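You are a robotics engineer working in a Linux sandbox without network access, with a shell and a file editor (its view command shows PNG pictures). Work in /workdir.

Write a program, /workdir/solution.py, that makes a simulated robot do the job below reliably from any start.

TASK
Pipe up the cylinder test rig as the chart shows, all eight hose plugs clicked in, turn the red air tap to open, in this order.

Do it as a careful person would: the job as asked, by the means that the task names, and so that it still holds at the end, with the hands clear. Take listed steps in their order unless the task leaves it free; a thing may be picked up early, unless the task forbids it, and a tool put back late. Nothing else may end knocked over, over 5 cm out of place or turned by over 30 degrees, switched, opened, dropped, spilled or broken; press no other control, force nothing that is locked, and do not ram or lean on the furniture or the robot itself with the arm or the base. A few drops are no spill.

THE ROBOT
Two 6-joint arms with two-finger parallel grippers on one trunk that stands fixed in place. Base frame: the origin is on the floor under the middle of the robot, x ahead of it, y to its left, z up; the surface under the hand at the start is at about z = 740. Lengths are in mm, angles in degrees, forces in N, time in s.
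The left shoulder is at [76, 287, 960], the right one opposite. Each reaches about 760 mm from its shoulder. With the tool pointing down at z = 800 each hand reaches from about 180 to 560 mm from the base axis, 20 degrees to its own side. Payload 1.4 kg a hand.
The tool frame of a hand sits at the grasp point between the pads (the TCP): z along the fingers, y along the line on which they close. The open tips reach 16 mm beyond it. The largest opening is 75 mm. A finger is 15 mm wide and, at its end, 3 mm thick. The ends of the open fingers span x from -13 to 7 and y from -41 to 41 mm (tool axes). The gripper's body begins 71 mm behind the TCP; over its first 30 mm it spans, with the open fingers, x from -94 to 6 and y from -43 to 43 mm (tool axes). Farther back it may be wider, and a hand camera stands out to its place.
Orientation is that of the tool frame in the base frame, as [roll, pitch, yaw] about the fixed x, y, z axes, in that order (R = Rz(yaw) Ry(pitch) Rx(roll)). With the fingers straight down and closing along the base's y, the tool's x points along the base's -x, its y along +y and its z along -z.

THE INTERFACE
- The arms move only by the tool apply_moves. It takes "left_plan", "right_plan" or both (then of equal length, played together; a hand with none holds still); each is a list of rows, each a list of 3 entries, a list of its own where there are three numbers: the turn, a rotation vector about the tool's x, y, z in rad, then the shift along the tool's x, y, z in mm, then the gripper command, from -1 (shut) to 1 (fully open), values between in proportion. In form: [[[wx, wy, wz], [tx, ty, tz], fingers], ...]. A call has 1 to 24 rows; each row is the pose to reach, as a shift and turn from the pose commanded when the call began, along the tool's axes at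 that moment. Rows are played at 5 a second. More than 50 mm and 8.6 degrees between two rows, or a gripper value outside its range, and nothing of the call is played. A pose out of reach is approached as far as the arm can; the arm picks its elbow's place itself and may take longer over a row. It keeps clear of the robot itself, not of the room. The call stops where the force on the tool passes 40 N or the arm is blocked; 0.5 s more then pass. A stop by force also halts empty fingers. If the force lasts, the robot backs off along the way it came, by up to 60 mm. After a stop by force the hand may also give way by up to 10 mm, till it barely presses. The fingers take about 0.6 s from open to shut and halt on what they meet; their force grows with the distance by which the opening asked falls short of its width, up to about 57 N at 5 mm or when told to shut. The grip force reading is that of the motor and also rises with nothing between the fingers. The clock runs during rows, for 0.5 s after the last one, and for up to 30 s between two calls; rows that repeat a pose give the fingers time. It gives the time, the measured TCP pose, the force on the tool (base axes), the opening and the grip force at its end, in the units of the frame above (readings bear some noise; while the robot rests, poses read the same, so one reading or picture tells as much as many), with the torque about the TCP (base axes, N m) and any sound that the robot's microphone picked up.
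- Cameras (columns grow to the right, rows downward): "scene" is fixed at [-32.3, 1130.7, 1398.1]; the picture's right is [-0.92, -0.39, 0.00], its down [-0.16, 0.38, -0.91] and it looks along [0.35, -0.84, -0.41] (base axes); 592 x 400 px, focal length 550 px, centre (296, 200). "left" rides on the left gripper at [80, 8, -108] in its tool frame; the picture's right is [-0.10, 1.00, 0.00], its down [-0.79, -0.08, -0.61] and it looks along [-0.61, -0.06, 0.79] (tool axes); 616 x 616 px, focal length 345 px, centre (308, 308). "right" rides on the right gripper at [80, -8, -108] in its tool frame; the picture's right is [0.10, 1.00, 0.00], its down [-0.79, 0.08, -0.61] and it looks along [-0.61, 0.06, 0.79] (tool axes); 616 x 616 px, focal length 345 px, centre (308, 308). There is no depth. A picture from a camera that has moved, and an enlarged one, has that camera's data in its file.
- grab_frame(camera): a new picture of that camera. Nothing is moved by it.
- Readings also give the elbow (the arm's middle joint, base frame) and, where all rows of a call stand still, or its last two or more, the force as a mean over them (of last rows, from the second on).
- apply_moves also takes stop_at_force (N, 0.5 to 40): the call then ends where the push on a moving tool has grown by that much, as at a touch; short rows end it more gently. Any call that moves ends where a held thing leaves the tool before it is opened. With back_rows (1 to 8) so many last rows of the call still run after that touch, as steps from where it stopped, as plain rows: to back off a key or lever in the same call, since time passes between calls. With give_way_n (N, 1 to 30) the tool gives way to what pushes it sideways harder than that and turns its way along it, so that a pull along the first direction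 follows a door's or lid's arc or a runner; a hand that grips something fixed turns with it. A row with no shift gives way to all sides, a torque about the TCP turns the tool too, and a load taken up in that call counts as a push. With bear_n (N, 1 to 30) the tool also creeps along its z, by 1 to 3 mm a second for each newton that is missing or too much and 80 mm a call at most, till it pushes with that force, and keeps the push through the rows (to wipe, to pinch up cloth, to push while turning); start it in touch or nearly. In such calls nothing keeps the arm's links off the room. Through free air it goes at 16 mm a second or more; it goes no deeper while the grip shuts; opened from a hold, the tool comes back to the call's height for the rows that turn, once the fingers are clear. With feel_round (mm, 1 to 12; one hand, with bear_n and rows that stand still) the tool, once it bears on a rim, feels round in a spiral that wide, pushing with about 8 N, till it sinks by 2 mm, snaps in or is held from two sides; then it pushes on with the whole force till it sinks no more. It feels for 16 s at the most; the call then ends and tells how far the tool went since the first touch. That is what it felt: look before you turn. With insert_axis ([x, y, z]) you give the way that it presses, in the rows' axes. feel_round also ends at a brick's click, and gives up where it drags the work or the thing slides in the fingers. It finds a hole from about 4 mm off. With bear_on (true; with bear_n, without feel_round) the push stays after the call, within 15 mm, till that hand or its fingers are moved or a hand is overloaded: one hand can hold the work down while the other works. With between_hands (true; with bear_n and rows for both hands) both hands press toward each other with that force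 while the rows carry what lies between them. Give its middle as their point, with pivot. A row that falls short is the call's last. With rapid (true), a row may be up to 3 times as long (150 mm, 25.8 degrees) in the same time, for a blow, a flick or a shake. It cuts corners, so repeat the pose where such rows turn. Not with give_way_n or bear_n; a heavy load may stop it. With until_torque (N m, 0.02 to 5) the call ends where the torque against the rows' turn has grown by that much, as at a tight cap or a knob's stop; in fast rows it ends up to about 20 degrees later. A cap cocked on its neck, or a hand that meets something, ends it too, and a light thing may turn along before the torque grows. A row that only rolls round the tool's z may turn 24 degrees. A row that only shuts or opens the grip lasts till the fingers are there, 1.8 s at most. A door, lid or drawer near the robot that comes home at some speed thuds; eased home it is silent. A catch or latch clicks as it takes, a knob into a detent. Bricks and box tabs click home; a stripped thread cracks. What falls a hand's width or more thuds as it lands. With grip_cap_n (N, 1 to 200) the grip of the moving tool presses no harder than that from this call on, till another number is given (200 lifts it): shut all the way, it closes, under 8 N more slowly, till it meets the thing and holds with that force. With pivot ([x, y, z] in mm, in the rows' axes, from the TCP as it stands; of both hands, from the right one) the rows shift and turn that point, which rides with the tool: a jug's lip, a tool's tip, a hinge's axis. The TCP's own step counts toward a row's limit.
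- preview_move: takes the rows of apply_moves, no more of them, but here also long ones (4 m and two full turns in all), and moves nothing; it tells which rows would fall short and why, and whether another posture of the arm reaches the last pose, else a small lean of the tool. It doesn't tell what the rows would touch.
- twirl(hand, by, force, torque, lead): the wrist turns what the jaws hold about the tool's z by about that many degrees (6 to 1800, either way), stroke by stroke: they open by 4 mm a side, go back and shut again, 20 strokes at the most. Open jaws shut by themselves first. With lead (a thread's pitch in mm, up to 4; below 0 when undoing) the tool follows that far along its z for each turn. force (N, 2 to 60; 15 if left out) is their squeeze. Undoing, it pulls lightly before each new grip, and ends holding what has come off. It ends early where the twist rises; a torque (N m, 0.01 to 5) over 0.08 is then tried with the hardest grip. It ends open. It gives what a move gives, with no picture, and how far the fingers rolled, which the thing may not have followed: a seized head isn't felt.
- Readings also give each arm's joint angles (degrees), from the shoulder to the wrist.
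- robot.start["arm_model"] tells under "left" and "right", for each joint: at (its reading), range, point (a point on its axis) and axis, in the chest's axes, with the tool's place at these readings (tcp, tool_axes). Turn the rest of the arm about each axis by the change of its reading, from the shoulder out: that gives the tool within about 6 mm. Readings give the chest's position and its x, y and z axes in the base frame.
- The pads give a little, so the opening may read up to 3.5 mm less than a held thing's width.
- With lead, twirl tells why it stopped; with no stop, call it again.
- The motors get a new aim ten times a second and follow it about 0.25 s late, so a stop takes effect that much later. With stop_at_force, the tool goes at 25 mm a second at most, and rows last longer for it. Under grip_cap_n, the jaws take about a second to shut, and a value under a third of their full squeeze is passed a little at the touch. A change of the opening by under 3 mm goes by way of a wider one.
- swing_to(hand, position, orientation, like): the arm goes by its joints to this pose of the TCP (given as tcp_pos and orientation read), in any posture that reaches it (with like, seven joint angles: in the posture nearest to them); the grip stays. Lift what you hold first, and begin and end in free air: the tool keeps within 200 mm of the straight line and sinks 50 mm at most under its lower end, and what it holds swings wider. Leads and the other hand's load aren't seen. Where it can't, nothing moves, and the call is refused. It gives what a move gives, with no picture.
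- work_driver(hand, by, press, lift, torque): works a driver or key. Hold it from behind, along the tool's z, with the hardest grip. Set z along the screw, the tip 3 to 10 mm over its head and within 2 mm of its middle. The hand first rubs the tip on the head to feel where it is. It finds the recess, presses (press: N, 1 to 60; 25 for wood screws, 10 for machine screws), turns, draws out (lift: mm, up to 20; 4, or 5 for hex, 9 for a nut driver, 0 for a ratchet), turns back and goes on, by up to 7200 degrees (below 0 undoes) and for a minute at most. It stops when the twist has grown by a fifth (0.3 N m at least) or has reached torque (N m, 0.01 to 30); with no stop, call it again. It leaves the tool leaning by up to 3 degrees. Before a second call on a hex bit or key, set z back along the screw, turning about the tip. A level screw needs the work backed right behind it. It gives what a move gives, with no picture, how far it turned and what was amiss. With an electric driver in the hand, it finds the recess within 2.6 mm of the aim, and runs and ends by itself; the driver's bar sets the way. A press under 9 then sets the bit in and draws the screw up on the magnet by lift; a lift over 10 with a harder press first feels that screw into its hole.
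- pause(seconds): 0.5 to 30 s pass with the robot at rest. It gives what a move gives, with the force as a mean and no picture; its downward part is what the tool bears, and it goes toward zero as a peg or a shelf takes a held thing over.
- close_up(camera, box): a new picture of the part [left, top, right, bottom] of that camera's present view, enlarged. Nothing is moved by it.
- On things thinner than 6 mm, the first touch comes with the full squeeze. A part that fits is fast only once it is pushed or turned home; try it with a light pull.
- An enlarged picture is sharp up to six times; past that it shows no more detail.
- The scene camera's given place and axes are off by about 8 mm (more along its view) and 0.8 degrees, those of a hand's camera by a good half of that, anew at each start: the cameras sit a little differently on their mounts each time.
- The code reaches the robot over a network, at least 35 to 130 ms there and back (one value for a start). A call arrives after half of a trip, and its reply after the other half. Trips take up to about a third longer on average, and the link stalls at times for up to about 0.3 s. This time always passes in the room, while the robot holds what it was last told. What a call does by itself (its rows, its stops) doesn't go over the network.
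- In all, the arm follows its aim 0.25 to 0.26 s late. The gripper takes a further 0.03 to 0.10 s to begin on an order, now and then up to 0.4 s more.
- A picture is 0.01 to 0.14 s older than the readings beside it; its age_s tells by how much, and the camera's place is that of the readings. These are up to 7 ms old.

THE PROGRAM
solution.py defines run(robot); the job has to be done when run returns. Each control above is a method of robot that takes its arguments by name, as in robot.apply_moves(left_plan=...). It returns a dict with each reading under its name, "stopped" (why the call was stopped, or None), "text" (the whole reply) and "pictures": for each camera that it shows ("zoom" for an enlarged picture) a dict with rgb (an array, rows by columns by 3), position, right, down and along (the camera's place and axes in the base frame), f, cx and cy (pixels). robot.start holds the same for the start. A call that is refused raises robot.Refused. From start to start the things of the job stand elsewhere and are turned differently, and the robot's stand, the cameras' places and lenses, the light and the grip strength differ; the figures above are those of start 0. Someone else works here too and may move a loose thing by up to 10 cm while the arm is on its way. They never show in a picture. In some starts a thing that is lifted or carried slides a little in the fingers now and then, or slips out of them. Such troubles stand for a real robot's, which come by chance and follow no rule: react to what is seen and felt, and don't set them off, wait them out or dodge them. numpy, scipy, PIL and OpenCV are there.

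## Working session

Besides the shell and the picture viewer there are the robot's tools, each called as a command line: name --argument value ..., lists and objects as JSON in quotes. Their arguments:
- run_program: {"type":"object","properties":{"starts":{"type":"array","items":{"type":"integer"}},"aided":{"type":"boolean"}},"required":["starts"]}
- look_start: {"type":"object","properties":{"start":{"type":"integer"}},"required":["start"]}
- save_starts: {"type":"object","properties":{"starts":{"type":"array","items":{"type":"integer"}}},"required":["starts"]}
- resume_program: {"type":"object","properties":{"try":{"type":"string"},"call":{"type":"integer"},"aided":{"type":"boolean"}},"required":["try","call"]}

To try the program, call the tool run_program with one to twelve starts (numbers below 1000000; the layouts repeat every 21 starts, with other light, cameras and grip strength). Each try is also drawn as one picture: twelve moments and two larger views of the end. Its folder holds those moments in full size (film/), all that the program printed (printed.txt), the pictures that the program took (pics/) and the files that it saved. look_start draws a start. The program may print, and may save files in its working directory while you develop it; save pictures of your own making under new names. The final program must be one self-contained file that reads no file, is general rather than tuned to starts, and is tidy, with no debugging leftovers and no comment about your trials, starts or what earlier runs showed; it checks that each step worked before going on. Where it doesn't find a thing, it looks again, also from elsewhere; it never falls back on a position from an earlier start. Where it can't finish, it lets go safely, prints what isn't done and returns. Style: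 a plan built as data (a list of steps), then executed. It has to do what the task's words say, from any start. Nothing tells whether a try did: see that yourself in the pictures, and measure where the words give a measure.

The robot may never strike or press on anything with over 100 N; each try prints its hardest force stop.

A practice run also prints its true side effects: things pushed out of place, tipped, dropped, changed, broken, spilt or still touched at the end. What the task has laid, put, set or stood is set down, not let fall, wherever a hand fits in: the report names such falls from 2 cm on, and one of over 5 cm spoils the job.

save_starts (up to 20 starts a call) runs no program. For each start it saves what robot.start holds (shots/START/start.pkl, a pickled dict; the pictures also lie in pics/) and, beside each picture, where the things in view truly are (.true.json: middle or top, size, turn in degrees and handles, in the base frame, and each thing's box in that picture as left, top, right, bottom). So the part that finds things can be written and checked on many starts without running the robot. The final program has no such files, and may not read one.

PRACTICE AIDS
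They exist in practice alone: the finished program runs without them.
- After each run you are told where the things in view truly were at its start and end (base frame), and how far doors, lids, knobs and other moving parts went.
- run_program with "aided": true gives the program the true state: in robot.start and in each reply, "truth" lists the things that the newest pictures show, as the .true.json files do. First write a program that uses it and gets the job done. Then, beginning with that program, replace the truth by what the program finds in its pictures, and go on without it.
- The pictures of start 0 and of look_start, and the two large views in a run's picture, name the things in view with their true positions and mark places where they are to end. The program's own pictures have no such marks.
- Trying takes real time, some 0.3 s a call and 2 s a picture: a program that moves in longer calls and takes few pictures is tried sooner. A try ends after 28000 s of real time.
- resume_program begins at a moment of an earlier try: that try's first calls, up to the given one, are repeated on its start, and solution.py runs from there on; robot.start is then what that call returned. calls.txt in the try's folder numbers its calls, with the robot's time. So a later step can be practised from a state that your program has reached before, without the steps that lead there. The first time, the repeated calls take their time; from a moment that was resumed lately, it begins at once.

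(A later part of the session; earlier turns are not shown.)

```bash
cd /workdir && cat src/e_room.py src/f_grip.py
```

```text
# ---------------------------------------------------------------- keeping clear

def arch(one, other):
    """Balls around a hose whose plugs stand upright with their middles at two places."""
    a, b, t = one + PLUG_REAR * UP, other + PLUG_REAR * UP, np.linspace(0, 1, 15)[:, None]
    height = 1.86 * np.sqrt(max(HOSE_LENGTH ** 2 - (b - a) @ (b - a), 0))
    line = a + (b - a) * t * t * (3 - 2 * t) + height * t * (1 - t) * UP
    return np.c_[line, 6 + 16 * np.sin(np.pi * t)]


class Room:
    """What a hand keeps clear of: hard things, and the hoses that stand on the rig."""

    # Table, the rig's plate, tap, the tray and its parts, the neighbouring table.
    BOXES = np.r_[RIG.blocks, [[-280, -900, 600, 400, 900, TABLE_Z],
                               [-190, -34, 700, 25, 263, PLATE_Z], [-26, -26, 780, 26, 26, 809],
                               [-225, -490, 700, 45, -305, 755], [-200, -470, 700, 30, -335, 795],
                               [-400, 525, 600, 400, 900, 800]]]

    def __init__(self):
        self.seated, self.hoses = [], {}

    def hard_gap(self, balls):
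        plugs = [np.r_[socket(port) - [8, 8, 0], socket(port) + [8, 8, 33]] for port in self.seated]
        chart = np.maximum((balls[:, :3] - [50, 0, TABLE_Z]) @ [-0.82, 0, 0.57],
                           np.abs(balls[:, 1] - 117) - 220)
        return min(box_gap(balls, np.vstack([self.BOXES] + plugs)), (chart - balls[:, 3]).min())

    def soft_gap(self, balls):
        hoses = [arch(*ends) for ends in self.hoses.values()]
        return ball_gap(balls, np.vstack([[0, 0, 0, 0]] + hoses))

    def allows(self, hand, p, R, opening, gap=2.0):
        """Whether the gripper fits in at a pose and the arm reaches it."""
        return (self.hard_gap(placed(gripper_balls(hand.sign, opening), p, R)) > gap
                and hand.joints(p, R, hand.home, margin=2) is not None)

    def is_free(self, hand, p, R):
        """Whether the arm reaches a pose and the gripper is well clear of everything there."""
        return (self.soft_gap(placed(gripper_balls(hand.sign, hand.opening), p, R)) > 22
                and self.allows(hand, p, R, hand.opening, gap=20))

    def shortfall(self, hand, way, trailing):
        """By how much a way passes nearer to things than it should."""
        if min(map(hand.body_gap, way[1:])) < min(hand.body_gap(way[0]), 0):
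            return np.inf
        shape, poses = gripper_balls(hand.sign, hand.opening), [hand.pose(q) for q in way]
        if hand.held:
            shape = np.r_[shape, np.c_[hand.held.at(np.array([-20.0, -5, 10])), [7, 8, 8]]]
        gaps = []
        for p, R in poses:
            balls = placed(shape, p, R)
            if trailing:
                hanging = p + np.outer((20, 45, 75), -UP) + 52 * trailing * R[:, 1]
                hanging[:, 2] = np.maximum(hanging[:, 2], TABLE_Z + 40)
                balls = np.r_[balls, np.c_[hanging, [12] * 3]]
            gaps.append((self.hard_gap(balls), self.soft_gap(balls)))
        gaps, wanted = np.array(gaps), 20
        for end in (0, -1):
            away = np.array([[np.linalg.norm(p - poses[end][0])] for p, _ in poses])
            wanted = np.minimum(wanted, gaps[end] - 2 + 0.25 * away)
        return np.maximum(wanted - gaps, 0).max(0) @ [1, 0.25]


def ways(hand, goal):
    """Ways to the joint readings of a goal: straight, and over higher or nearer corners."""
    def exits(q):
        p, R = hand.pose(q)
        shifts = (60 * UP, 130 * UP, 200 * UP, 60 * UP - 70 * EX, 150 * UP - 70 * EX)
        lines = [[]] + [hand.line(p + shift, R, begin=q) for shift in shifts]
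        return [[q] + line for line in lines if line is not None]
    for out, into in itertools.product(exits(hand.q), exits(goal)):
        for corners in ([out[-1], into[-1]], [out[-1], hand.stance(300, 200, 1050, 20), into[-1]]):
            across = [q for a, b in zip(corners, corners[1:]) for q in hand.sweep(b, begin=a)]
            yield out + across + into[-2::-1]


def travel(hand, p, R, trailing=0):
    """Goes to a pose by a clear way; a hose's other end may hang on the trailing side."""
    goal = hand.joints(p, R, hand.home)
    if goal is None:
        raise Setback(f"the {hand.side} hand can't reach there")
    least, best = 15, None
    for way in sorted(ways(hand, goal), key=len):
        shortfall = ROOM.shortfall(hand, way, trailing)
        if shortfall < least - 0.5:
            least, best = shortfall, way
        if least < 0.5:
            break
    if best is None:
        raise Setback(f"the {hand.side} hand has no clear way")
    hand.slack = (hand.slack + hand.PLAY) / 2
    hand.follow(best[1:])
    if not hand.held:
        hand.command = hand.q + hand.trend * hand.slack


ROOM = Room()
# ---------------------------------------------------------------- handling a plug

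def heading(yaw):
    return np.array([np.cos(np.radians(yaw)), np.sin(np.radians(yaw)), 0])


def frame(axis, facing):
    side = unit(np.cross(axis, facing))
    return np.c_[axis, np.cross(side, axis), side]


def pose_for(held, middle, axis, facing):
    """The tool pose that gives a held plug a place and axis, the fingers facing one way."""
    R = frame(axis, facing) @ frame(held.axis, UP).T
    return middle - R @ held.middle, R


def over_socket(held, port, yaw, height, shift=0.0):
    """The tool pose with the held plug upright, its tip at a height over a socket."""
    return pose_for(held, socket(port) + (height - PLUG_TIP) * UP + shift, UP, heading(yaw))


def socket_yaw(hand, held, port):
    """The first heading from which the hand can put a held plug into a socket, if any."""
    return next((yaw for yaw in APPROACHES[port] if all(
        ROOM.allows(hand, *over_socket(held, port, yaw, height), AROUND_PLUG)
        for height in (-SEAT_DEPTH, 30))), None)


class Grip(NamedTuple):
    """A way to take a plug."""
    held: Plug              # how the plug would lie in the fingers
    facing: np.ndarray      # the side of the plug toward which the fingers point
    p: np.ndarray           # the tool's place and axes at the grip
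    R: np.ndarray
    way_in: np.ndarray      # from there to where the open fingers begin their approach
    opening: float = AROUND_PLUG


def fitting_grip(hand, plug, held, facing, gap=2.0):
    """That grip on a plug, if the fingers get there along their length or more from above."""
    p, R = pose_for(held, plug.middle, plug.axis, facing)
    if (ROOM.allows(hand, p, R, AROUND_PLUG, gap)
            and all(apart(p, R, *pose) > 15 for pose in hand.missed)):
        for back, up in ((45, 0), (27, 15), (20, 24)):
            way_in = up * UP - back * R[:, 2]
            if all(ROOM.allows(hand, p + part * way_in, R, AROUND_PLUG, gap) for part in (0.5, 1)):
                return Grip(held, facing, p, R, way_in)
    return None


def grips(hand, plug, facings, slants, depths=(11.5, 13, 14.5), rises=(0,), port=None):
    """The ways to take a plug; with a port, only those in which it can be plugged in there.

    The slant is the angle from the fingers' direction to the plug's tip, the depth how far
    out along the fingers its axis lies, the rise how far behind its middle it is gripped.
    """
    facings = [facing for facing in facings if abs(facing @ plug.axis) < 0.8]
    for slant, rise, facing, depth in itertools.product(np.radians(slants), rises, facings, depths):
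        axis = -np.array([np.sin(slant), 0, np.cos(slant)])
        held = Plug(plug.colour, [-2, 0, depth] - rise * axis, axis, spread([1.5, 0.4, 1.5], 2))
        grip = fitting_grip(hand, plug, held, facing)
        if grip and (port is None or socket_yaw(hand, held, port) is not None):
            yield grip


def between_neighbours(hand, plug, ways, plugs):
    """Those of the grips on a plug whose fingers, opened wide or little, miss the other plugs."""
    others = [np.c_[other.at(np.array([-22.0, -9, -3, 3, 13])), [3, 7.5, 7.5, 7.5, 6]]
              for other in plugs if np.linalg.norm(other.middle - plug.middle) > 10]
    others = np.vstack([[0, 0, 0, 0]] + others)
    for grip, opening in ((grip, opening) for grip in ways
                          for opening in (AROUND_PLUG, CLOSE_TO_PLUG)):
        if ball_gap(placed(gripper_balls(hand.sign, opening), grip.p, grip.R), others) > 1.5:
            yield grip._replace(opening=opening)


def is_loose(view, plug):
    """Whether a plug in a view is another than those in the sockets."""
    ray = unit(plug.middle - view.t)
    return all(np.linalg.norm(np.cross(ray, seat(port) - view.t)) > 10 for port in ROOM.seated)


def loose_plugs(hand, view, prior, size, least=0.48):
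    """The loose plugs that agree with a prior, in an enlarged part of the view."""
    near = hand.zoom(view, prior.middle, size)
    return [plug for plug in find_plugs(near, prior, near.depth(prior.middle))
            if plug.score > least and is_loose(view, plug)]


def lift(hand, height):
    """Raises the hand; far out, where the wrist can bend no more, it leans forward for that."""
    p, R = hand.pose()
    for lean in np.radians((0, 5, 10, 20, 30, 45)):
        way = hand.line(p + height * UP, R @ turn(-lean * EY), step=12 + height / 10)
        if way:
            return hand.follow(way)
    raise Setback(f"the {hand.side} hand can't rise there")


def last_look(hand, plug):
    """Where a plug right before the fingers is now."""
    if RIG.hides(hand.camera()[1], plug.at(np.array([-14.0]))).any():
        return plug
    off = 3 if plug.middle[2] > PLATE_Z + 10 else 7
    prior = Plug(plug.colour, plug.middle, plug.axis, spread([off, off, 1.5], [7, 7, 3]))
    plugs = loose_plugs(hand, hand.look(), prior, 110)
    if not plugs:
        raise Setback(f"the {plug.colour} plug is no longer where it was seen")
    return min(plugs, key=lambda other: np.linalg.norm(other.middle - plug.middle))


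def take(hand, plug, choices):
    """Grips a plug in the first way that choices gives for it and lifts it, if there is one."""
    planned = next(choices(plug), None)
    if not planned:
        return False
    hand.set_fingers(planned.opening)
    travel(hand, planned.p + planned.way_in, planned.R)
    plug = last_look(hand, plug)
    grip = fitting_grip(hand, plug, planned.held, planned.facing, gap=0)
    if not grip:
        grip = next(choices(plug), None)
        if not grip:
            return False
        hand.set_fingers(grip.opening)
        travel(hand, grip.p + grip.way_in, grip.R)
    hand.move(grip.p + grip.way_in / 2, grip.R, step=15)
    hand.settle(grip.p + grip.way_in / 2, grip.R, within=2)
    hand.move(grip.p, grip.R, step=7)
    hand.settle(grip.p, grip.R, within=1.2, tries=2)
    p, R = hand.pose()
    if (grip.p - p) @ R[:, 2] < 4:
        hand.set_fingers(0)
    if abs(hand.opening - ON_PLUG) > 2.5:
        hand.missed.append((grip.p, grip.R))
        raise Setback(f"the fingers don't get round the {plug.colour} plug")
    hand.missed = []
    found = plug.carried(-R.T @ p, R.T)
    hand.held = Plug(plug.colour, found.middle * [1, 0, 1], unit(found.axis * [1, 0, 1]),
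                     grip.held.doubt)
    hand.trail = [hand.q]
    lift(hand, 30)
    return True


def carry_upright(hand, places, yaw=None):
    """Carries the held plug upright through places, turning the hand to a heading on the way."""
    facing = hand.pose()[1] @ frame(hand.held.axis, UP)[:, 1]
    final = facing if yaw is None else heading(yaw)
    for part, place in zip(np.linspace(0, 1, len(places)), places):
        hand.move(*pose_for(hand.held, np.array(place), UP, (1 - part) * facing + part * final),
                  step=20)


def look_at_held(hand):
    """Measures how the held plug lies in the fingers, where it may have slid or turned."""
    held = hand.held
    view = hand.look()
    p, R = hand.pose()
    near = hand.zoom(view, p + R @ held.middle, 85)
    near.R, near.t = hand.camera_on_tool()
    prior = Plug(held.colour, held.middle * [1, 0, 1], held.axis,
                 spread([6, 0.8, 6], [22, 1.5, 22]))
    plugs = find_plugs(near, prior, near.depth(held.middle), gripped=True)
    if not plugs or plugs[0].score < 0.55:
        raise Setback(f"the {held.colour} plug doesn't sit well in the fingers")
    hand.held = plugs[0]


def press_in(hand, port):
    """Lowers the held plug and, if it finds the hole, presses it home; tells whether it holds."""
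    tip, (p, R), above = hand.held.at(PLUG_TIP), hand.pose(), hand.q
    start, lead = p + R @ tip, hand.lead()

    def depth():
        now, axes = hand.pose()
        return SOCKET_Z - (now + axes @ tip)[2]

    def push(to, force):
        q = hand.joints(p + (SOCKET_Z - to - start[2]) * UP, R, margin=0)
        if q is None:
            raise Setback(f"socket {port} is out of reach")
        play = np.clip(3 * (q - above), -hand.slack, hand.slack)
        return q + lead + play + hand.spring(tip, -force * UP)

    def ease(command):
        hand.play([(hand.command + command) / 2, command])
        return "snap" in str(hand.reply.get("heard"))

    hand.play([push(-1, 0), push(1, 0), push(3, 0), push(4, 2), push(4, 4), push(4, 4)])
    holds = False
    if 2.5 < depth() < 10:
        clicked = any(ease(push(min(depth() + 1, SEAT_DEPTH + 1), force))
                      for force in np.arange(7, 27, 2.4))
        ease(push(SEAT_DEPTH, 0))
        for force in (5,) if clicked else (5, 10, 15):
            ease(push(min(depth() - 2, SEAT_DEPTH - 3), -force))
        holds = depth() > SEAT_DEPTH - (5 if clicked else 8)
    ease(push(SEAT_DEPTH if holds else -6, 0))
    hand.trend = np.zeros(6)
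    return holds


def plug_in(hand, port, hose):
    """Clicks the held plug, which is above a socket, into it and lets it go."""
    for ahead, aside in ((0, 0), (2.5, 0), (-2.5, 0), (0, 2.5), (0, -2.5), (5, 0), (-5, 0)):
        look_at_held(hand)
        yaw = socket_yaw(hand, hand.held, port)
        if yaw is None:
            raise Setback(f"the {hand.held.colour} plug has turned in the fingers")
        shift = ahead * heading(yaw) + aside * heading(yaw + 90)
        hand.move(*over_socket(hand.held, port, yaw, 12, shift), step=12)
        hand.move(*over_socket(hand.held, port, yaw, 4, shift), step=5)
        hand.settle(*over_socket(hand.held, port, yaw, 4, shift), tries=6)
        if press_in(hand, port):
            ROOM.seated.append(port)
            ends = [seat(end) for end in (hose.cylinder, hose.valve) if end in ROOM.seated]
            free_end = socket(port) + 54 * heading(yaw + 84 * hose.trailing) - 19 * UP
            ROOM.hoses[hose] = (ends + [free_end])[:2]
            return release(hand, -heading(yaw) + 0.5 * UP)
        hand.move(*over_socket(hand.held, port, yaw, 25), step=10)
    raise Setback(f"the {hand.held.colour} plug doesn't click into {port}")


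def release(hand, away):
    """Opens the fingers and draws them off the plug."""
    hand.held = None
    hand.set_fingers(AROUND_PLUG)
    p, R = hand.pose()
    for distance in (30, 70):
        way = hand.line(p + distance * unit(away), R, step=15)
        if way:
            hand.follow(way, rest=0)


def let_go(hand):
    """Frees the fingers. A plug that they still hold is first taken back the way it came."""
    try:
        hand.relax()
        if hand.has_plug():
            here = np.abs(np.array(hand.trail) - hand.q).max(1).argmin()
            hand.follow(hand.trail[here::-1])
    except Setback as setback:
        print(f"putting the plug back: {setback}")
    try:
        gap = ROOM.hard_gap(placed(gripper_balls(hand.sign, 0), *hand.pose()))
        if hand.grip == -1 or hand.sightings and gap < 15:
            release(hand, 0.3 * UP - hand.pose()[1][:, 2])
    except Setback as setback:
        print(f"letting go: {setback}")
```

```bash
cd /workdir && cat src/g_job.py src/h_plan.py
```

```text
# ---------------------------------------------------------------- finding the hoses

class Lying(NamedTuple):
    """A hose on the table: its plugs, points along its tube, whether the other lies over it."""
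    plugs: list
    marks: np.ndarray
    covered: bool

    def room(self, places):
        return cdist(places, self.marks).min(1, initial=np.inf)


def survey(hand, colour):
    """How the hose of a colour and the other hose lie on the hand's side of the table."""
    def lying(name):
        marks, cuts = zip(*(trace_tube(view, name, hand.sign, plugs) for view in views))
        ends = [plug for plug in plugs if plug.colour == name][:2]
        return Lying(ends, np.vstack(marks), any(cuts))

    views, found = [], []
    for aside in (270, 200, 320):
        aside += hand.sign * (RIG_MIDDLE[1] - hand.errors[10])
        for lean in (-5, 22):
            travel(hand, *hand.pose(hand.stance(300, aside, 1000, lean)))
            hand.set_fingers(75)
            views.append(hand.look())
            found += [plug for plug in lying_plugs(views[-1]) if is_loose(views[-1], plug)]
        plugs = []
        for plug in sorted(found, key=lambda plug: -plug.score):
            if (plug.score > 0.52 and beside_rig(plug.middle, hand.sign, 0, 430)
                    and ROOM.hard_gap(np.r_[plug.middle, 0][None]) > 3
                    and all(np.linalg.norm(plug.middle - other.middle) > 13 for other in plugs)):
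                plugs.append(plug)
        if sum(plug.colour == colour for plug in plugs) > 1:
            break
    return tuple(map(lying, sorted(COLOURS, key=lambda name: name != colour)))


def other_leg(plug, plugs, along=80.0):
    """How far to the left of a plug, seen toward its hose, the hose's other leg runs."""
    return sum(np.cross(plug.axis, other.at(along) - plug.middle)[2] for other in plugs)


def lies_open(plugs):
    """Whether both plugs of a hose are seen, with its legs well apart and not crossed."""
    gaps = [other_leg(plugs[0], plugs, along) for along in (0.0, 60.0)] if plugs else [0]
    return min(gaps) > 20 or max(gaps) < -20


def look_from(hand, target, yaw, lean, nearest):
    """A view of a target from one side, or None where the hand has no room for that."""
    for distance in nearest + np.arange(0, 100, 30):
        pose = viewpoint(hand, target, yaw, lean, distance, above=14)
        if ROOM.is_free(hand, *pose):
            travel(hand, *pose)
            return hand.look()
    return None


def pin_down(hand, priors, yaw):
    """Looks at the rig from several sides, and yields the loose plugs on which two looks agree.

    Each prior comes with the width to search; a later one is for where the first fits badly.
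    """
    seen = []
    for turned, lean in ((-25, 35), (20, 40), (0, 15), (-55, 35), (50, 35), (-5, 55)):
        hand.set_fingers(AROUND_PLUG)
        view = look_from(hand, (seen + [priors[0][0]])[0].middle, yaw + turned, lean, 240)
        if not view:
            continue
        for earlier in seen:
            again = loose_plugs(hand, view, earlier.loosened(1.5, 5), 100, least=0.53)
            if again:
                seen.remove(earlier)
                yield again[0]
                break
        else:
            for prior, size in priors:
                new = loose_plugs(hand, view, prior, size)
                if new and new[0].score > 0.6:
                    break
            seen = sorted(seen + new, key=lambda plug: -plug.score)[:3]


# ---------------------------------------------------------------- bringing a plug within reach

HANDY_SLANTS = (63, 67, 71)
ANY_SLANTS = (75, 85, 95, 105, 115, 125, 135, 60, -90, -105, -75, -120, -60, -45, 45, 30)


def handy_grips(hand, port, plugs, plug):
    """Ways to take one of the plugs on the table so that it can be plugged in."""
    ways = grips(hand, plug, [-UP], HANDY_SLANTS, port=port)
    return between_neighbours(hand, plug, ways, plugs)


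def any_grips(hand, plugs, plug):
    """Ways to take a plug only to move it: first from above and clear of other plugs."""
    around = [heading(-hand.sign * yaw) for yaw in (45, 20, 70, 0, 90, -20, -45)]
    aslant = [unit(out * heading(yaw) - UP) for out in (0.35, 0.8, 2) for yaw in range(0, 360, 45)]
    from_above = partial(grips, hand, plug, [-UP], ANY_SLANTS, rises=(0, -4, -7))
    yield from between_neighbours(hand, plug, from_above(), plugs)
    yield from (grip._replace(opening=CLOSE_TO_PLUG) for grip in from_above())
    yield from grips(hand, plug, around, (50, 40, 60, 30, 75, 15))
    yield from grips(hand, plug, aslant, ANY_SLANTS, depths=(12.5,), rises=(0, -5, 5))


def free_spots(hand, other, side, yaws):
    """New places for the held plug on the table, first those that leave its hose most room."""
    def way_to(spot):
        return np.linalg.norm((spot.middle - here)[:2])

    def cost(spot):
        leg = spot.at(np.array([0.0, 55, 110]))
        legs = np.r_[leg, leg + np.outer((95, 80, 55), side * np.cross(UP, spot.axis))]
        aside = hand.sign * (legs[:, 1] - RIG_MIDDLE[1])
        room = np.min([other.room(legs), aside - 140, 420 - aside, legs[:, 0] + 280], 0)
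        crowding = (np.maximum(45 - room, 0) ** 2).sum()
        return 0.7 * way_to(spot) + 200 * (1 - spot.axis[0]) ** 0.5 + crowding / 5

    here = hand.pose()[0]
    places = itertools.product(range(-230, -110, 20), range(195, 360, 20), yaws)
    spots = [Plug(hand.held.colour, [x, RIG_MIDDLE[1] + hand.sign * y, TABLE_Z + HEX_R],
                  heading(yaw), spread(3, 5)) for x, y, yaw in places]
    return sorted((spot for spot in spots if way_to(spot) > 30), key=cost)


def lay_down(hand, other, side):
    """Lays the held hose down clear of the other, if it can so that it is then handy to grip.

    Its free end is on the left (1) or right (-1) side. That lands first, and the held end is
    drawn away from it, so that the legs don't cross.
    """
    def handy(spot):
        return all(any(grips(hand, spot.changed(np.r_[x, 0, 0, 0, 0, 0], spot.doubt), [-UP],
                             HANDY_SLANTS[:1])) for x in (-12, 12))

    higher = np.clip(hand.pose()[0][2] - TABLE_Z - 110, 0, 100)
    for yaws, suits in (((0, -15, 15), handy), (range(-120, 121, 30), bool)):
        for spot in free_spots(hand, other, side, yaws):
            down, R = pose_for(hand.held, spot.middle, spot.axis, -UP)
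            across = side * np.cross(UP, spot.axis)
            way = [down + 20 * spot.axis + 30 * across + 90 * UP, down + 25 * across + 30 * UP]
            top = way[0] + higher * UP, R @ turn(-np.radians(0.25 * higher) * EY)
            if (ROOM.allows(hand, down, R, AROUND_PLUG, gap=-3)
                    and all(ROOM.allows(hand, place, R, AROUND_PLUG) for place in way)
                    and ROOM.allows(hand, *top, AROUND_PLUG) and suits(spot)):
                travel(hand, *top, side)
                for place, step in zip(way + [down + 8 * UP, down], (20, 15, 10, 4)):
                    hand.move(place, R, step)
                return release(hand, -R[:, 2])
    raise Setback("there is no free spot for the hose")


def shift_hose(hand, plug, mine, other, whole=True):
    """Moves a plug, or its whole hose, to a free spot; tells whether it could be gripped."""
    if not take(hand, plug, partial(any_grips, hand, mine.plugs + other.plugs)):
        return False
    lift(hand, 160 if whole or mine.covered or not lies_open(mine.plugs) else 60)
    lay_down(hand, other, np.sign(np.cross(plug.axis, mine.marks - plug.middle)[:, 2].sum()))
    return True


def tube_grips(hand, mine, other):
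    """Ways to take a hose by its tube, first those nearest to its middle."""
    ends = [plug.middle for plug in mine.plugs] or [RIG_MIDDLE]
    for place in sorted(mine.marks[::12], key=lambda place: -cdist([place], ends).min()):
        bit = mine.marks[np.linalg.norm(mine.marks - place, axis=1) < 12, :2]
        widths, axes = np.linalg.eigh(np.cov(bit.T, ddof=0))
        if len(bit) > 15 and widths[1] > 4 * widths[0] and other.room([place])[0] > 18:
            tube = Plug(None, [*bit.mean(0), TABLE_Z + HEX_R], np.r_[axes[:, 1], 0], None)
            yield from grips(hand, tube, [-UP], (90, -90, 75, -75, 105, -105), depths=(11.5,))


def shift_by_tube(hand, mine, other):
    """Lifts a hose by its tube and lays it out on the table; tells whether it was gripped."""
    grip = next(tube_grips(hand, mine, other), None)
    if not grip:
        return False
    hand.set_fingers(AROUND_PLUG)
    travel(hand, grip.p + grip.way_in, grip.R)
    hand.move(grip.p, grip.R, step=10)
    hand.settle(grip.p - 3 * UP, grip.R, tries=2)
    hand.set_fingers(0)
    if hand.opening < 1.5:
        hand.missed.append((grip.p, grip.R))
        raise Setback("the fingers don't get round the tube")
    lift(hand, 200)
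    lanes = [np.array([[x, RIG_MIDDLE[1] + hand.sign * y, TABLE_Z + z]
                       for x, z in ((-190, 190), (-165, 110), (-70, 22))]) for y in (280, 240, 320)]
    lane = max(lanes, key=lambda lane: min(other.room(lane * [1, 1, 0] + TABLE_Z * UP).min(), 70))
    travel(hand, lane[0], attitude(-80 * hand.sign, 10))
    for place in lane[1:]:
        hand.move(place, step=15)
    release(hand, UP)
    return True


def sort_out(hand, hoses, wanted, count):
    """Shifts the first of two hoses, or else the other; an odd count tries its other plug first.

    The better plug is the wanted one or that with more room, but of crossed legs that whose
    hose points higher.
    """
    def merit(plug):
        room = other.room([plug.middle])[0]
        return (plug is wanted and room > 15, room) if lies_open(mine.plugs) else plug.axis[2]

    for mine, other in (hoses, hoses[::-1]):
        for plug in sorted(mine.plugs, key=merit, reverse=count % 2 == 0):
            whole = wanted in mine.plugs and plug is not wanted
            if shift_hose(hand, plug, mine, other, whole):
                return
        if shift_by_tube(hand, mine, other):
            return
    raise Setback("the hose lies out of reach")


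def clear_rig(hand, colour, mine, other):
    """Takes a hose that lies loose on the rig back to the table."""
    on_rig = Plug(colour, RIG_MIDDLE + [-40, 70 * hand.sign, 0], np.zeros(3),
                  spread([70, 70, 14], [60, 60, 30]))
    if not any(shift_hose(hand, plug, mine, other)
               for plug in pin_down(hand, [(on_rig, 330)], -40 * hand.sign)):
        raise Setback(f"no {colour} hose is to be found within reach")


def stand_aside(hand, plug, spot):
    """Stands the free end of a hose on an open spot of the rig's plate."""
    if not take(hand, plug, partial(any_grips, hand, [])):
        raise Setback(f"the free {plug.colour} plug can't be gripped")
    carry_upright(hand, ((*plug.middle[:2], 850), (*spot, 850), (*spot, PLATE_Z - PLUG_TIP + 3)))
    release(hand, 0.3 * UP - hand.pose()[1][:, 2])


# ---------------------------------------------------------------- the steps

def park(hand, attempt=0):
    goal = hand.stance(280, 380, 1020, 0)
    if hand.sightings:
        travel(hand, *hand.pose(goal))
    else:
        hand.follow(hand.sweep(goal))


def get_bearings(hand, attempt):
    """Finds the rig and learns the arm's errors from pictures of it."""
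    if hand.fingertips:
        return
    hand.sightings = []
    hand.set_fingers(75)
    hand.follow(hand.sweep(hand.stance(300, (50, -30, 150)[attempt % 3], 1030, 15)))
    if not find_rig(hand):
        raise Setback("the rig isn't in view")
    views = []
    for yaw, lean, distance in ((20, 10, 330), (0, 45, 260), (60, 45, 260), (55, 15, 300),
                                (20, -5, 340), (25, 50, 280)):
        p, R = viewpoint(hand, RIG_MIDDLE, -hand.sign * yaw, lean, distance)
        while ROOM.soft_gap(placed(gripper_balls(hand.sign, 75), p, R)) < 30:
            p = p + 10 * UP
        if ROOM.allows(hand, p, R, 75, gap=30):
            travel(hand, p, R)
            views.append(hand.look())
    if len(hand.sightings) < 4:
        raise Setback("the rig is seen too poorly")
    tips = find_fingertips([view.picture["rgb"] for view in views])
    if len(tips) < 2:
        raise Setback("the fingertips aren't in view")
    hand.fingertips = views[-1].picture, hand.opening / 2 + 1.75, tips
    hand.learn()


def fetch_hose(hand, attempt, hose):
    """Takes a hose by the plug that leaves its other end on the trailing side.

    A hose that lies over it is first moved away, and so is the hose itself where its legs
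    cross or the plug is awkward to grip. Tells how the other hose lies.
    """
    for shifts in range(8):
        mine, other = survey(hand, hose.colour)
        if not mine.plugs:
            if not shift_by_tube(hand, mine, other):
                clear_rig(hand, hose.colour, mine, other)
            continue
        covered = mine.covered and other.plugs
        plug = max(mine.plugs, key=lambda plug: hose.trailing * other_leg(plug, mine.plugs))
        choices = partial(handy_grips, hand, hose.cylinder, mine.plugs + other.plugs)
        if (lies_open(mine.plugs) and not covered or shifts > 5) and take(hand, plug, choices):
            return other
        other_first = covered and (shifts % 2 or not other.covered)
        hoses = (other, mine) if other_first else (mine, other)
        sort_out(hand, hoses, plug, (attempt + shifts) // 2)
    raise Setback(f"the {hose.colour} hose can't be gripped for plugging in")


def way_down(hand, hose):
    """Looks how the held plug lies now, and gives the poses that bring it to the cylinder."""
    look_at_held(hand)
    port = hose.cylinder
    for yaw in APPROACHES[port] if socket_yaw(hand, hand.held, port) is not None else ():
        # The hanging end comes down a little way off, so that it doesn't land on the cylinder.
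        aside = 25 * heading(yaw + 90 * hose.trailing)
        poses = [over_socket(hand.held, port, yaw, height, aside - back * heading(yaw))
                 for height, back in ((85, 40), (85, 0), (10, 0))]
        if all(ROOM.allows(hand, *pose, ON_PLUG) for pose in poses):
            return poses
    raise Setback(f"the {hose.colour} plug has turned in the fingers")


def first_plug(hand, attempt, hose):
    """Takes a hose from the table and plugs one end into the cylinder, or else lays it back."""
    if hose.cylinder in ROOM.seated or hose.valve in ROOM.seated:
        return
    other = fetch_hose(hand, attempt, hose)
    try:
        lift(hand, 30)
        travel(hand, *way_down(hand, hose)[0], hose.trailing)
        _, high, low = way_down(hand, hose)
        hand.move(*high)
        hand.move(*low, step=15)
        plug_in(hand, hose.cylinder, hose)
    except Setback:
        if hand.has_plug():
            hand.relax()
            lift(hand, 100)
            lay_down(hand, other, hose.trailing)
        raise


def second_plug(hand, attempt, hose):
    """Takes the free end of a hose that stands on the rig and plugs it in, too."""
    fixed, port = sorted((hose.cylinder, hose.valve), key=lambda port: port not in ROOM.seated)
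    if port in ROOM.seated:
        return
    if fixed not in ROOM.seated:
        raise Setback(f"the {hose.colour} hose isn't on the rig")
    near = Plug(hose.colour, ROOM.hoses[hose][1], UP, spread([15, 15, 10], [14, 14, 2]))
    far = Plug(hose.colour, socket(fixed) - 12 * UP, UP, spread([55, 55, 16], [30, 30, 12]))
    plug = next(pin_down(hand, [(near, 130), (far, 280)][attempt % 2:], hose.look_yaw), None)
    if plug is None:
        raise Setback(f"the free {hose.colour} plug isn't to be seen")
    ROOM.hoses[hose] = seat(fixed), plug.middle
    # At a small slant the hose lies between the fingers' roots, and needs slack for that.
    has_slack = np.linalg.norm(socket(port) - socket(fixed)) < 130
    slants = (63, 60, 57, 54, 50, 45) if has_slack else (63, 60, 57)
    facings = [heading(yaw) for yaw in np.roll(hose.grip_yaws, -(attempt // 2))]
    if not take(hand, plug, partial(grips, hand, facings=facings, slants=slants, depths=(12.5,),
                                    rises=(0, 3, 5.5), port=port)):
        stand_aside(hand, plug, hose.open_spot)
        ROOM.hoses[hose] = seat(fixed), np.array([*hose.open_spot, PLATE_Z - PLUG_TIP])
        raise Setback(f"the free {hose.colour} plug had to be moved first")
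    yaw = socket_yaw(hand, hand.held, port)
    if yaw is None:
        raise Setback(f"socket {port} is out of reach")
    carry_upright(hand, [(*plug.middle[:2], 860), *(hose.detour if port == hose.valve else ()),
                         socket(port) + 64 * UP - 30 * heading(yaw)], yaw)
    hand.move(*over_socket(hand.held, port, yaw, 25), step=15)
    plug_in(hand, port, hose)


def check_plugs(hand, attempt):
    """Strikes off the sockets in which no plug is to be seen any more."""
    shares = {port: [] for port in ROOM.seated}
    for yaw, lean in ((10, 45), (35, 50), (60, 45), (25, 25)):
        view = look_from(hand, RIG_MIDDLE + 30 * UP, -hand.sign * yaw, lean, 320)
        for port in shares if view else ():
            uv = view.pixels(socket(port) + np.outer((1, 4, 9, 14, 19), UP))
            if view.shows(uv).all():
                shares[port].append(sample(colour_maps(view.rgb, 1.0)["warm"], uv[None]).mean())
    ROOM.seated = [port for port in shares if not shares[port] or np.median(shares[port]) > 0.45]


def tap_angle(hand, yaw):
    """How far the red handle is turned, in degrees, from the box that best fits a picture."""
    travel(hand, *viewpoint(hand, TAP_HANDLE, yaw, 30, 230, above=14))
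    view = hand.zoom(hand.look(), TAP_HANDLE, 90)
    r, g, b = np.moveaxis(blur(view.rgb, 1.5), 2, 0)
    red = (r > 1.7 * g + 10) & (r > 1.5 * b + 10)
    corners = np.array(list(itertools.product((-26, 20), (-4, 4), (-10, 10))), float)

    def overlap(angle):
        uv = view.pixels(TAP_HANDLE + corners @ turn(UP * np.radians(angle)).T)
        box = cv2.fillConvexPoly(np.zeros(red.shape, np.uint8), cv2.convexHull(uv.astype(int)), 1)
        return (red & (box > 0)).sum() / (red | (box > 0)).sum()

    angle = max(range(-110, 21), key=overlap)
    if overlap(angle) < 0.5:
        raise Setback("the tap's handle isn't in view")
    return angle


def open_tap(hand, attempt):
    """Turns the tap: first held by the handle's ends, then by its sides."""
    def at_tap(yaw, back=0):
        R = attitude(yaw, 53)
        return TAP_HANDLE + 2 * UP - R @ [-2, 0, 8 + back], R

    if len(ROOM.seated) < len(SOCKETS):
        raise Setback("the tap stays shut, since a plug is missing")
    for stroke in range(5):
        hand.set_fingers(66)
        angle = tap_angle(hand, (75, 55, 90)[attempt % 3])
        if angle < TAP_OPEN + 3 + stroke // 2:
            return
        first, last = (90 + min(angle, 0), 22) if angle > -45 else (90, 70)
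        while first > 78 and hand.joints(*at_tap(first, 55), hand.home, margin=5) is None:
            first -= 3
        travel(hand, *at_tap(first, 55))
        hand.move(*at_tap(first, 25), step=15)
        hand.settle(*at_tap(first, 25), within=2)
        hand.move(*at_tap(first), step=8)
        hand.set_fingers(0)
        way = [hand.q]
        for yaw in np.linspace(first, last, 3 + int(abs(first - last) / 4))[1:]:
            way += hand.line(*at_tap(yaw), begin=way[-1]) or []
        hand.follow(way[1:], rest=2)
        hand.relax()
        hand.set_fingers(66)
        hand.move(*at_tap(last, 55), step=15)
    raise Setback("the tap doesn't stay open")
# ---------------------------------------------------------------- the plan

class Hose(NamedTuple):
    """A line of the chart, and how the hand goes about it."""
    colour: str
    cylinder: str
    valve: str
    trailing: int           # the free end hangs to the hand's left (1) or right (-1)
    open_spot: tuple        # where the free end stands clear on the rig's plate
    look_yaw: int           # the heading from which it is best seen there
    grip_yaws: tuple        # the headings from which it is taken, in order of choice
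    detour: tuple = ()      # corners that keep its hose off the fingers and earlier hoses


LEFT_BLUE = Hose("blue", "A", "2", -1, (-124, 212), -20, (-65, -50, -80, -35, -20, -5))
LEFT_YELLOW = Hose("yellow", "B", "1", 1, (-117, 177), 0, (38, 28, 15, 0, -15, -27),
                   ((-125, 225, 890), (-80, 285, 900)))
RIGHT_YELLOW = Hose("yellow", "D", "3", -1, (-98, 64), 75, (60, 68, 52, 75, 45, 90),
                    ((-90, -30, 860), (-30, 15, 870), (-10, 70, 865)))
RIGHT_BLUE = Hose("blue", "C", "4", -1, (-96, -15), 70, (60, 68, 52, 75, 45, 90),
                  ((-85, -100, 860), (-20, -55, 870), (-5, 10, 875)))

PLAN = [
    ("make room", "right", park),
    ("find the rig", "left", get_bearings),
    ("blue hose into A", "left", first_plug, LEFT_BLUE),
    ("blue hose into 2", "left", second_plug, LEFT_BLUE),
    ("yellow hose into B", "left", first_plug, LEFT_YELLOW),
    ("yellow hose into 1", "left", second_plug, LEFT_YELLOW),
    ("make room", "left", park),
    ("find the rig", "right", get_bearings),
    ("yellow hose into D", "right", first_plug, RIGHT_YELLOW),
    ("yellow hose into 3", "right", second_plug, RIGHT_YELLOW),
    ("blue hose into C", "right", first_plug, RIGHT_BLUE),
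    ("blue hose into 4", "right", second_plug, RIGHT_BLUE),
    ("check the plugs", "right", check_plugs),
    ("open the air tap", "right", open_tap),
    ("take the hand clear", "right", park),
]
ATTEMPTS, ROUNDS = 6, 2


def carry_out(hand, name, action, details):
    """Tries a step till it has worked; tells whether it has."""
    for attempt in range(ATTEMPTS):
        try:
            action(hand, attempt, *details)
            return True
        except (Setback, hand.robot.Refused, np.linalg.LinAlgError) as setback:
            print(f"{name}: {setback}")
            let_go(hand)
    return False


def run(robot):
    """Goes through the plan, and once more if a step fails: steps that are done do nothing."""
    hands = {side: Hand(robot, side) for side in ("left", "right")}
    for _ in range(ROUNDS):
        for number, (name, side, action, *details) in enumerate(PLAN):
            if not carry_out(hands[side], name, action, details):
                if hands[side].fingertips:
                    carry_out(hands[side], "check the plugs", check_plugs, ())
                carry_out(hands[side], "take the hand clear", park, ())
                break
        else:
            print("The rig is piped up and the tap is open.")
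            return
    print("Not done:", "; ".join(step[0] for step in PLAN[number:]))
```

```bash
cd /workdir && cat dev/dbg.py; cat lg.sh; cat mk.sh; cat pic.py; ls runs | tail -20; ls dev
```

```text
# ---- dev helpers
import pickle, time, traceback, functools
np.set_printoptions(precision=1,suppress=True,linewidth=250)
LOGF=open('log.txt','w'); REC=[]; HANDS={}; SNAP={}
def log(*a): print(*a,file=LOGF,flush=True)
_print=print
def print(*a,**k):
    _print(*a,**k)
    if 'file' not in k: log('PRINT',*a)
class Spy:
    def __init__(s,r):
        s.r=r; s.start=r.start; s.Refused=r.Refused; s.n=0; s.truth=r.start.get('truth',[]); s.t=0
        tap=[t for t in s.truth if 'tap' in t['name']]; s.off=np.array(tap[0]['pivot'][:2]+[0.]) if tap else None
    def __getattr__(s,name):
        f=getattr(s.r,name)
        def call(**kw):
            rep=f(**kw); s.n+=1; s.t=rep.get('time_s',s.t)
            if 'truth' in rep: s.truth=rep['truth']
            extra={k:v for k,v in rep.items() if not k.startswith(('left_','right_','chest','left joints','right joints','taken','stops so far','stopped')) and 'times; it has' not in k and k not in('text','pictures','truth','time_s')}
            if extra or rep.get('stopped'): log('   #',s.n,name,'STOP:' if rep.get('stopped') else '',rep.get('stopped') or '',extra)
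            if 'out of reach' in rep.get('text',''): log('   #',s.n,'TEXT',rep['text'][:400])
            return rep
        return call
def yl(R):
    z=R[:,2]; y=R[:,1]; yaw=np.degrees(np.arctan2(-y[0],y[1])); f=np.array([np.cos(np.radians(yaw)),np.sin(np.radians(yaw)),0])
    return np.array([yaw,np.degrees(np.arctan2(z@f,-z[2])),np.degrees(np.arcsin(y[2]))])
def at(h): p,R=h.pose(); return f'#{h.robot.n} t{h.robot.t:.0f} {p}{yl(R).round()} F{h.force.round()} op{h.opening}'
def true_plug(robot,colour,near):
    ts=[t for t in robot.truth if 'plug' in t['name'] and colour in t['name']]
    if not ts or robot.off is None: return None
    t=min(ts,key=lambda t:np.linalg.norm(np.array(t['centre'])-robot.off-near)); t['c']=np.array(t['centre'])-robot.off; return t
def vs(robot,pl):
    t=true_plug(robot,pl.colour,pl.middle)
    s=f'{pl.at(-4.5)} az{np.degrees(np.arctan2(pl.axis[1],pl.axis[0])):.0f} t{angle_between(pl.axis,UP):.0f} s{pl.score:.2f}'
    return s+(f" d{pl.at(-4.5)-t['c']} Ty{t['yaw']:.0f}t{t['tilt']}" if t else '')
def hs(pl): return f'{pl.middle} a{np.degrees(np.arctan2(-pl.axis[0],-pl.axis[2])):.1f} b{np.degrees(np.arcsin(pl.axis[1])):.1f}'
def scene(robot,box=(120,100,470,400)): return robot.close_up(camera='scene',box=list(box))
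def wrap(name,after=None,before=None,cls=None):
    f=getattr(cls,name) if cls else globals()[name]
    @functools.wraps(f)
    def g(*a,**k):
        pre=before(*a,**k) if before else None
        r=f(*a,**k)
        if after: after(r,pre,*a,**k)
        return r
    if cls: setattr(cls,name,g)
    else: globals()[name]=g
wrap('travel',lambda r,pre,h,p,R,*a:log('  travel',at(h),'cpu%.1f'%(time.process_time()-pre)),lambda *a:time.process_time())
wrap('loose_plugs',lambda r,pre,h,v,pr,sz,*a,**k:log('   loose',f'#{h.robot.n}',[vs(h.robot,p) for p in r]))
wrap('survey',lambda r,pre,h,*a:log(' survey',f'#{h.robot.n}','open',lies_open(r[0].plugs),'covered',r[0].covered,r[1].covered,[vs(h.robot,p) for p in r[0].plugs],'other',[p.middle[:2].round() for p in r[1].plugs]))
wrap('take',lambda r,pre,h,*a:log(' took',at(h),hs(h.held)) if r else log(' no grip'))
wrap('let_go',None,lambda h:log(' let_go at',at(h),'grip',h.grip,'missed',[m[0] for m in h.missed]))
wrap('shift_by_tube',lambda r,pre,h,*a:log(' by tube',r,at(h)))
wrap('lift',None,lambda h,z:log('  lift',z,at(h)) if z>150 else None)
wrap('lay_down',lambda r,pre,h,*a:log(' laid'))
wrap('check_plugs',lambda r,pre,h,*a:log(' checked',ROOM.seated))
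wrap('release',lambda r,pre,h,*a:log(' released',at(h)))
wrap('tap_angle',lambda r,pre,h,*a:log(' tap',r,[t.get('now') for t in h.robot.truth if 'tap' in t['name']]))
wrap('socket_yaw',lambda r,pre,*a:None)
LAST={}; VIEWS=[]
def _fp(r,pre,view,prior,dist,gripped=False):
    if not gripped and view.f>400: VIEWS.append(dict(n=list(HANDS.values())[0].robot.n,R=view.R,t=view.t,gains=[h.gains for h in HANDS.values()],prior=(prior.colour,prior.middle,prior.axis,prior.doubt),truth=[t for t in list(HANDS.values())[0].robot.truth if 'plug' in t['name']],off=list(HANDS.values())[0].robot.off))
    if gripped:
        LAST['held']=r; REC.append(dict(n=list(HANDS.values())[0].robot.n,picture={k:v for k,v in view.picture.items()},rgb=view.rgb.clip(0,255).astype(np.uint8),R=view.R,t=view.t,prior=(prior.colour,prior.middle,prior.axis)))
        REC[-1]['picture'].pop('rgb'); log('   heldfit',[hs(p)+f' s{p.score:.2f}' for p in r])
wrap('find_plugs',_fp)
def _lh(r,pre,h):
    p,R=h.pose(); log('  held',at(h),hs(h.held),'|',vs(h.robot,h.held.carried(p,R)))
    t=true_plug(h.robot,h.held.colour,p)
    if t: REC[-1]['true']=(R.T@(t['c']-p),t['tilt'],R.T@UP)
wrap('look_at_held',_lh)
PR={}
def _pb(h,port): PR['on']=port; PR['l']=[]; PR['tip']=h.held.at(PLUG_TIP); p,R=h.pose(); PR['l'].append(f'{p+R@PR["tip"]-socket(port)}')
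def _pa(r,pre,h,port): PR['on']=None; log('  press',port,r,*PR['l'])
wrap('press_in',_pa,_pb)
def _pl(r,pre,h,c):
    if PR.get('on'): p,R=h.pose(); w=p+R@PR['tip']-socket(PR['on']); PR['l'].append(f'({w[0]:.0f},{w[1]:.0f},{w[2]:.1f}|{h.force[2]:.0f})')
wrap('play',_pl,cls=Hand)
_settle=Hand.settle; SET=[]
def settle(h,p,R,within=.8,tries=4):
    e=[]
    for _ in range(tries):
        e.append(h.pose()[0]-p); n=h.robot.n; q0,t0,c0,g=h.q,h.trend,h.command,h.joints(p,R); _settle(h,p,R,within,1)
        if h.robot.n==n: break
        SET.append((h.side,n,q0,g,h.q,t0,h.trend,c0,h.command))
    else: e.append(h.pose()[0]-p)
    if len(e)>3: log('    settle',*e)
Hand.settle=settle
_init=Hand.__init__
def init(h,robot,side): _init(h,robot,side); HANDS[side]=h
Hand.__init__=init
def snapshot(robot):
    st={s:{k:v for k,v in h.__dict__.items() if k not in('robot','reply','chain','held','fingertips')} for s,h in HANDS.items()}
    for s,h in HANDS.items():
        if h.fingertips: st[s]['fingertips']=({k:(v if k!='rgb' else v[:1,:1]) for k,v in h.fingertips[0].items()},)+h.fingertips[1:]
    import copy
    SNAP[robot.n]=copy.deepcopy((st,list(ROOM.seated),{tuple(k):v for k,v in ROOM.hoses.items()},robot.off,{k:robot.start[k] for k in('arm_model','chest position')}))
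_co=carry_out
def carry_out(h,name,action,details):
    log('STEP',name,h.side,f'#{h.robot.n} t{h.robot.t:.0f}'); snapshot(h.robot); r=_co(h,name,action,details)
    if SCENES and action in(first_plug,second_plug): scene(h.robot,(200,130,420,330))
    return r
SCENES=False
_run=run
def dump(): pickle.dump(SET,open('set.pkl','wb')); pickle.dump(VIEWS,open('views.pkl','wb')); pickle.dump(SNAP,open('snap.pkl','wb'))
def run(robot):
    robot=Spy(robot)
    try: _run(robot)
    except Exception: log(traceback.format_exc()); raise
    finally: dump(); log('END',robot.n,robot.t)
def revive(robot,run,n):
    st,seated,hoses,off,start=pickle.load(open(f'/workdir/runs/{run}/snap.pkl','rb'))[n]
    robot=Spy(robot); robot.off=off; robot.n=n; rep=robot.pause(seconds=.5); S=pickle.load(open('/workdir/shots/0/start.pkl','rb')); robot.start={**S,**start}
    for s in st: h=Hand(robot,s); h.__dict__.update(st[s]); h.read(rep)
    ROOM.seated=seated
    for k,v in hoses.items(): ROOM.hoses[[h for h in globals().values() if isinstance(h,Hose) and h.cylinder==k[1]][0]]=v
    return robot
def resume(robot,run,n,first,last=99):
    robot=revive(robot,run,n)
    try:
        for name,side,action,*details in PLAN[first:last]:
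            if not carry_out(HANDS[side],name,action,details): break
    except Exception: log(traceback.format_exc()); raise
    finally: dump(); log('END',robot.n,robot.t)
#!/bin/bash
# usage: lg.sh [run-dir-prefix] [from-pattern] [to-pattern]
d=$(ls -d /workdir/runs/${1}* | tail -1); sed -n "/${2:-.}/,/${3:-^END}/p" $d/log.txt | sed "s/array//g;s/np.float64//g;s/'//g;s/  */ /g;s/\[ /[/g;s/\. / /g;s/\.\]/]/g" | cut -c1-${W:-260}; echo $d
#!/bin/bash
cd /workdir; for f in src/[a-y]_*.py; do cat $f; echo; echo; done > solution.py; cat dev/dbg.py "$@" >> solution.py; python3 -m py_compile solution.py
import sys,glob,json,re
# usage: pic.py run call... -> picture files of those call numbers (nearest earlier look; 'fN' nearest earlier full frame)
d=sorted(glob.glob('/workdir/runs/'+sys.argv[1]+'*'))[-1]
calls=[l.split() for l in open(d+'/calls.txt') if l[0].isdigit()]
looks=[int(c[0]) for c in calls if c[3] in('grab_frame','close_up')]
full=[int(c[0]) for c in calls if c[3]=='grab_frame']
files=[f for f in sorted(glob.glob(d+'/pics/*.png'),key=lambda f:int(f.split('/')[-1].split('_')[0])) if not f.split('/')[-1].startswith('000')]
m=dict(zip(looks[::-1],files[::-1]))
print(*[m[max(n for n in (full if a[0]=='f' else looks) if n<=int(a.lstrip('f')))] for a in sys.argv[2:]])
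031_start16
031_start19
031_start9
032_start9
033_start9
034_start9
035_start3
036_start25
036_start30
036_start33
036_start38
037_start38
038_start42
038_start43
038_start44
038_start47
038_start48
038_start49
038_start53
038_start55
ba0.py
ba1.pkl
ba1.py
base.py
body.pkl
c_plug_old.py
dbg.py
dbg_old.py
e1.py
e10.py
e11.py
e12.py
e13.py
e14.py
e15.py
e16.py
e17.py
e2.py
e3.py
e4.py
e5.py
e6.py
e7.py
e8.py
e9.py
e_j4.py
ed.py
err.py
kin.py
lag.py
load.py
none.py
prep.py
set1.pkl
standing.pkl
t1.py
t10.py
t11.py
t12.py
t13.py
t14.py
t15.py
t16.py
t17.py
t18.py
t19.py
t2.py
t20.py
t21.py
t22.py
t23.py
t24.py
t3.py
t4.py
t5.py
t6.py
t7.py
t8.py
t9.py
tips.py
v1.py
v2.py
v3.py
vis.py
ws.py
```

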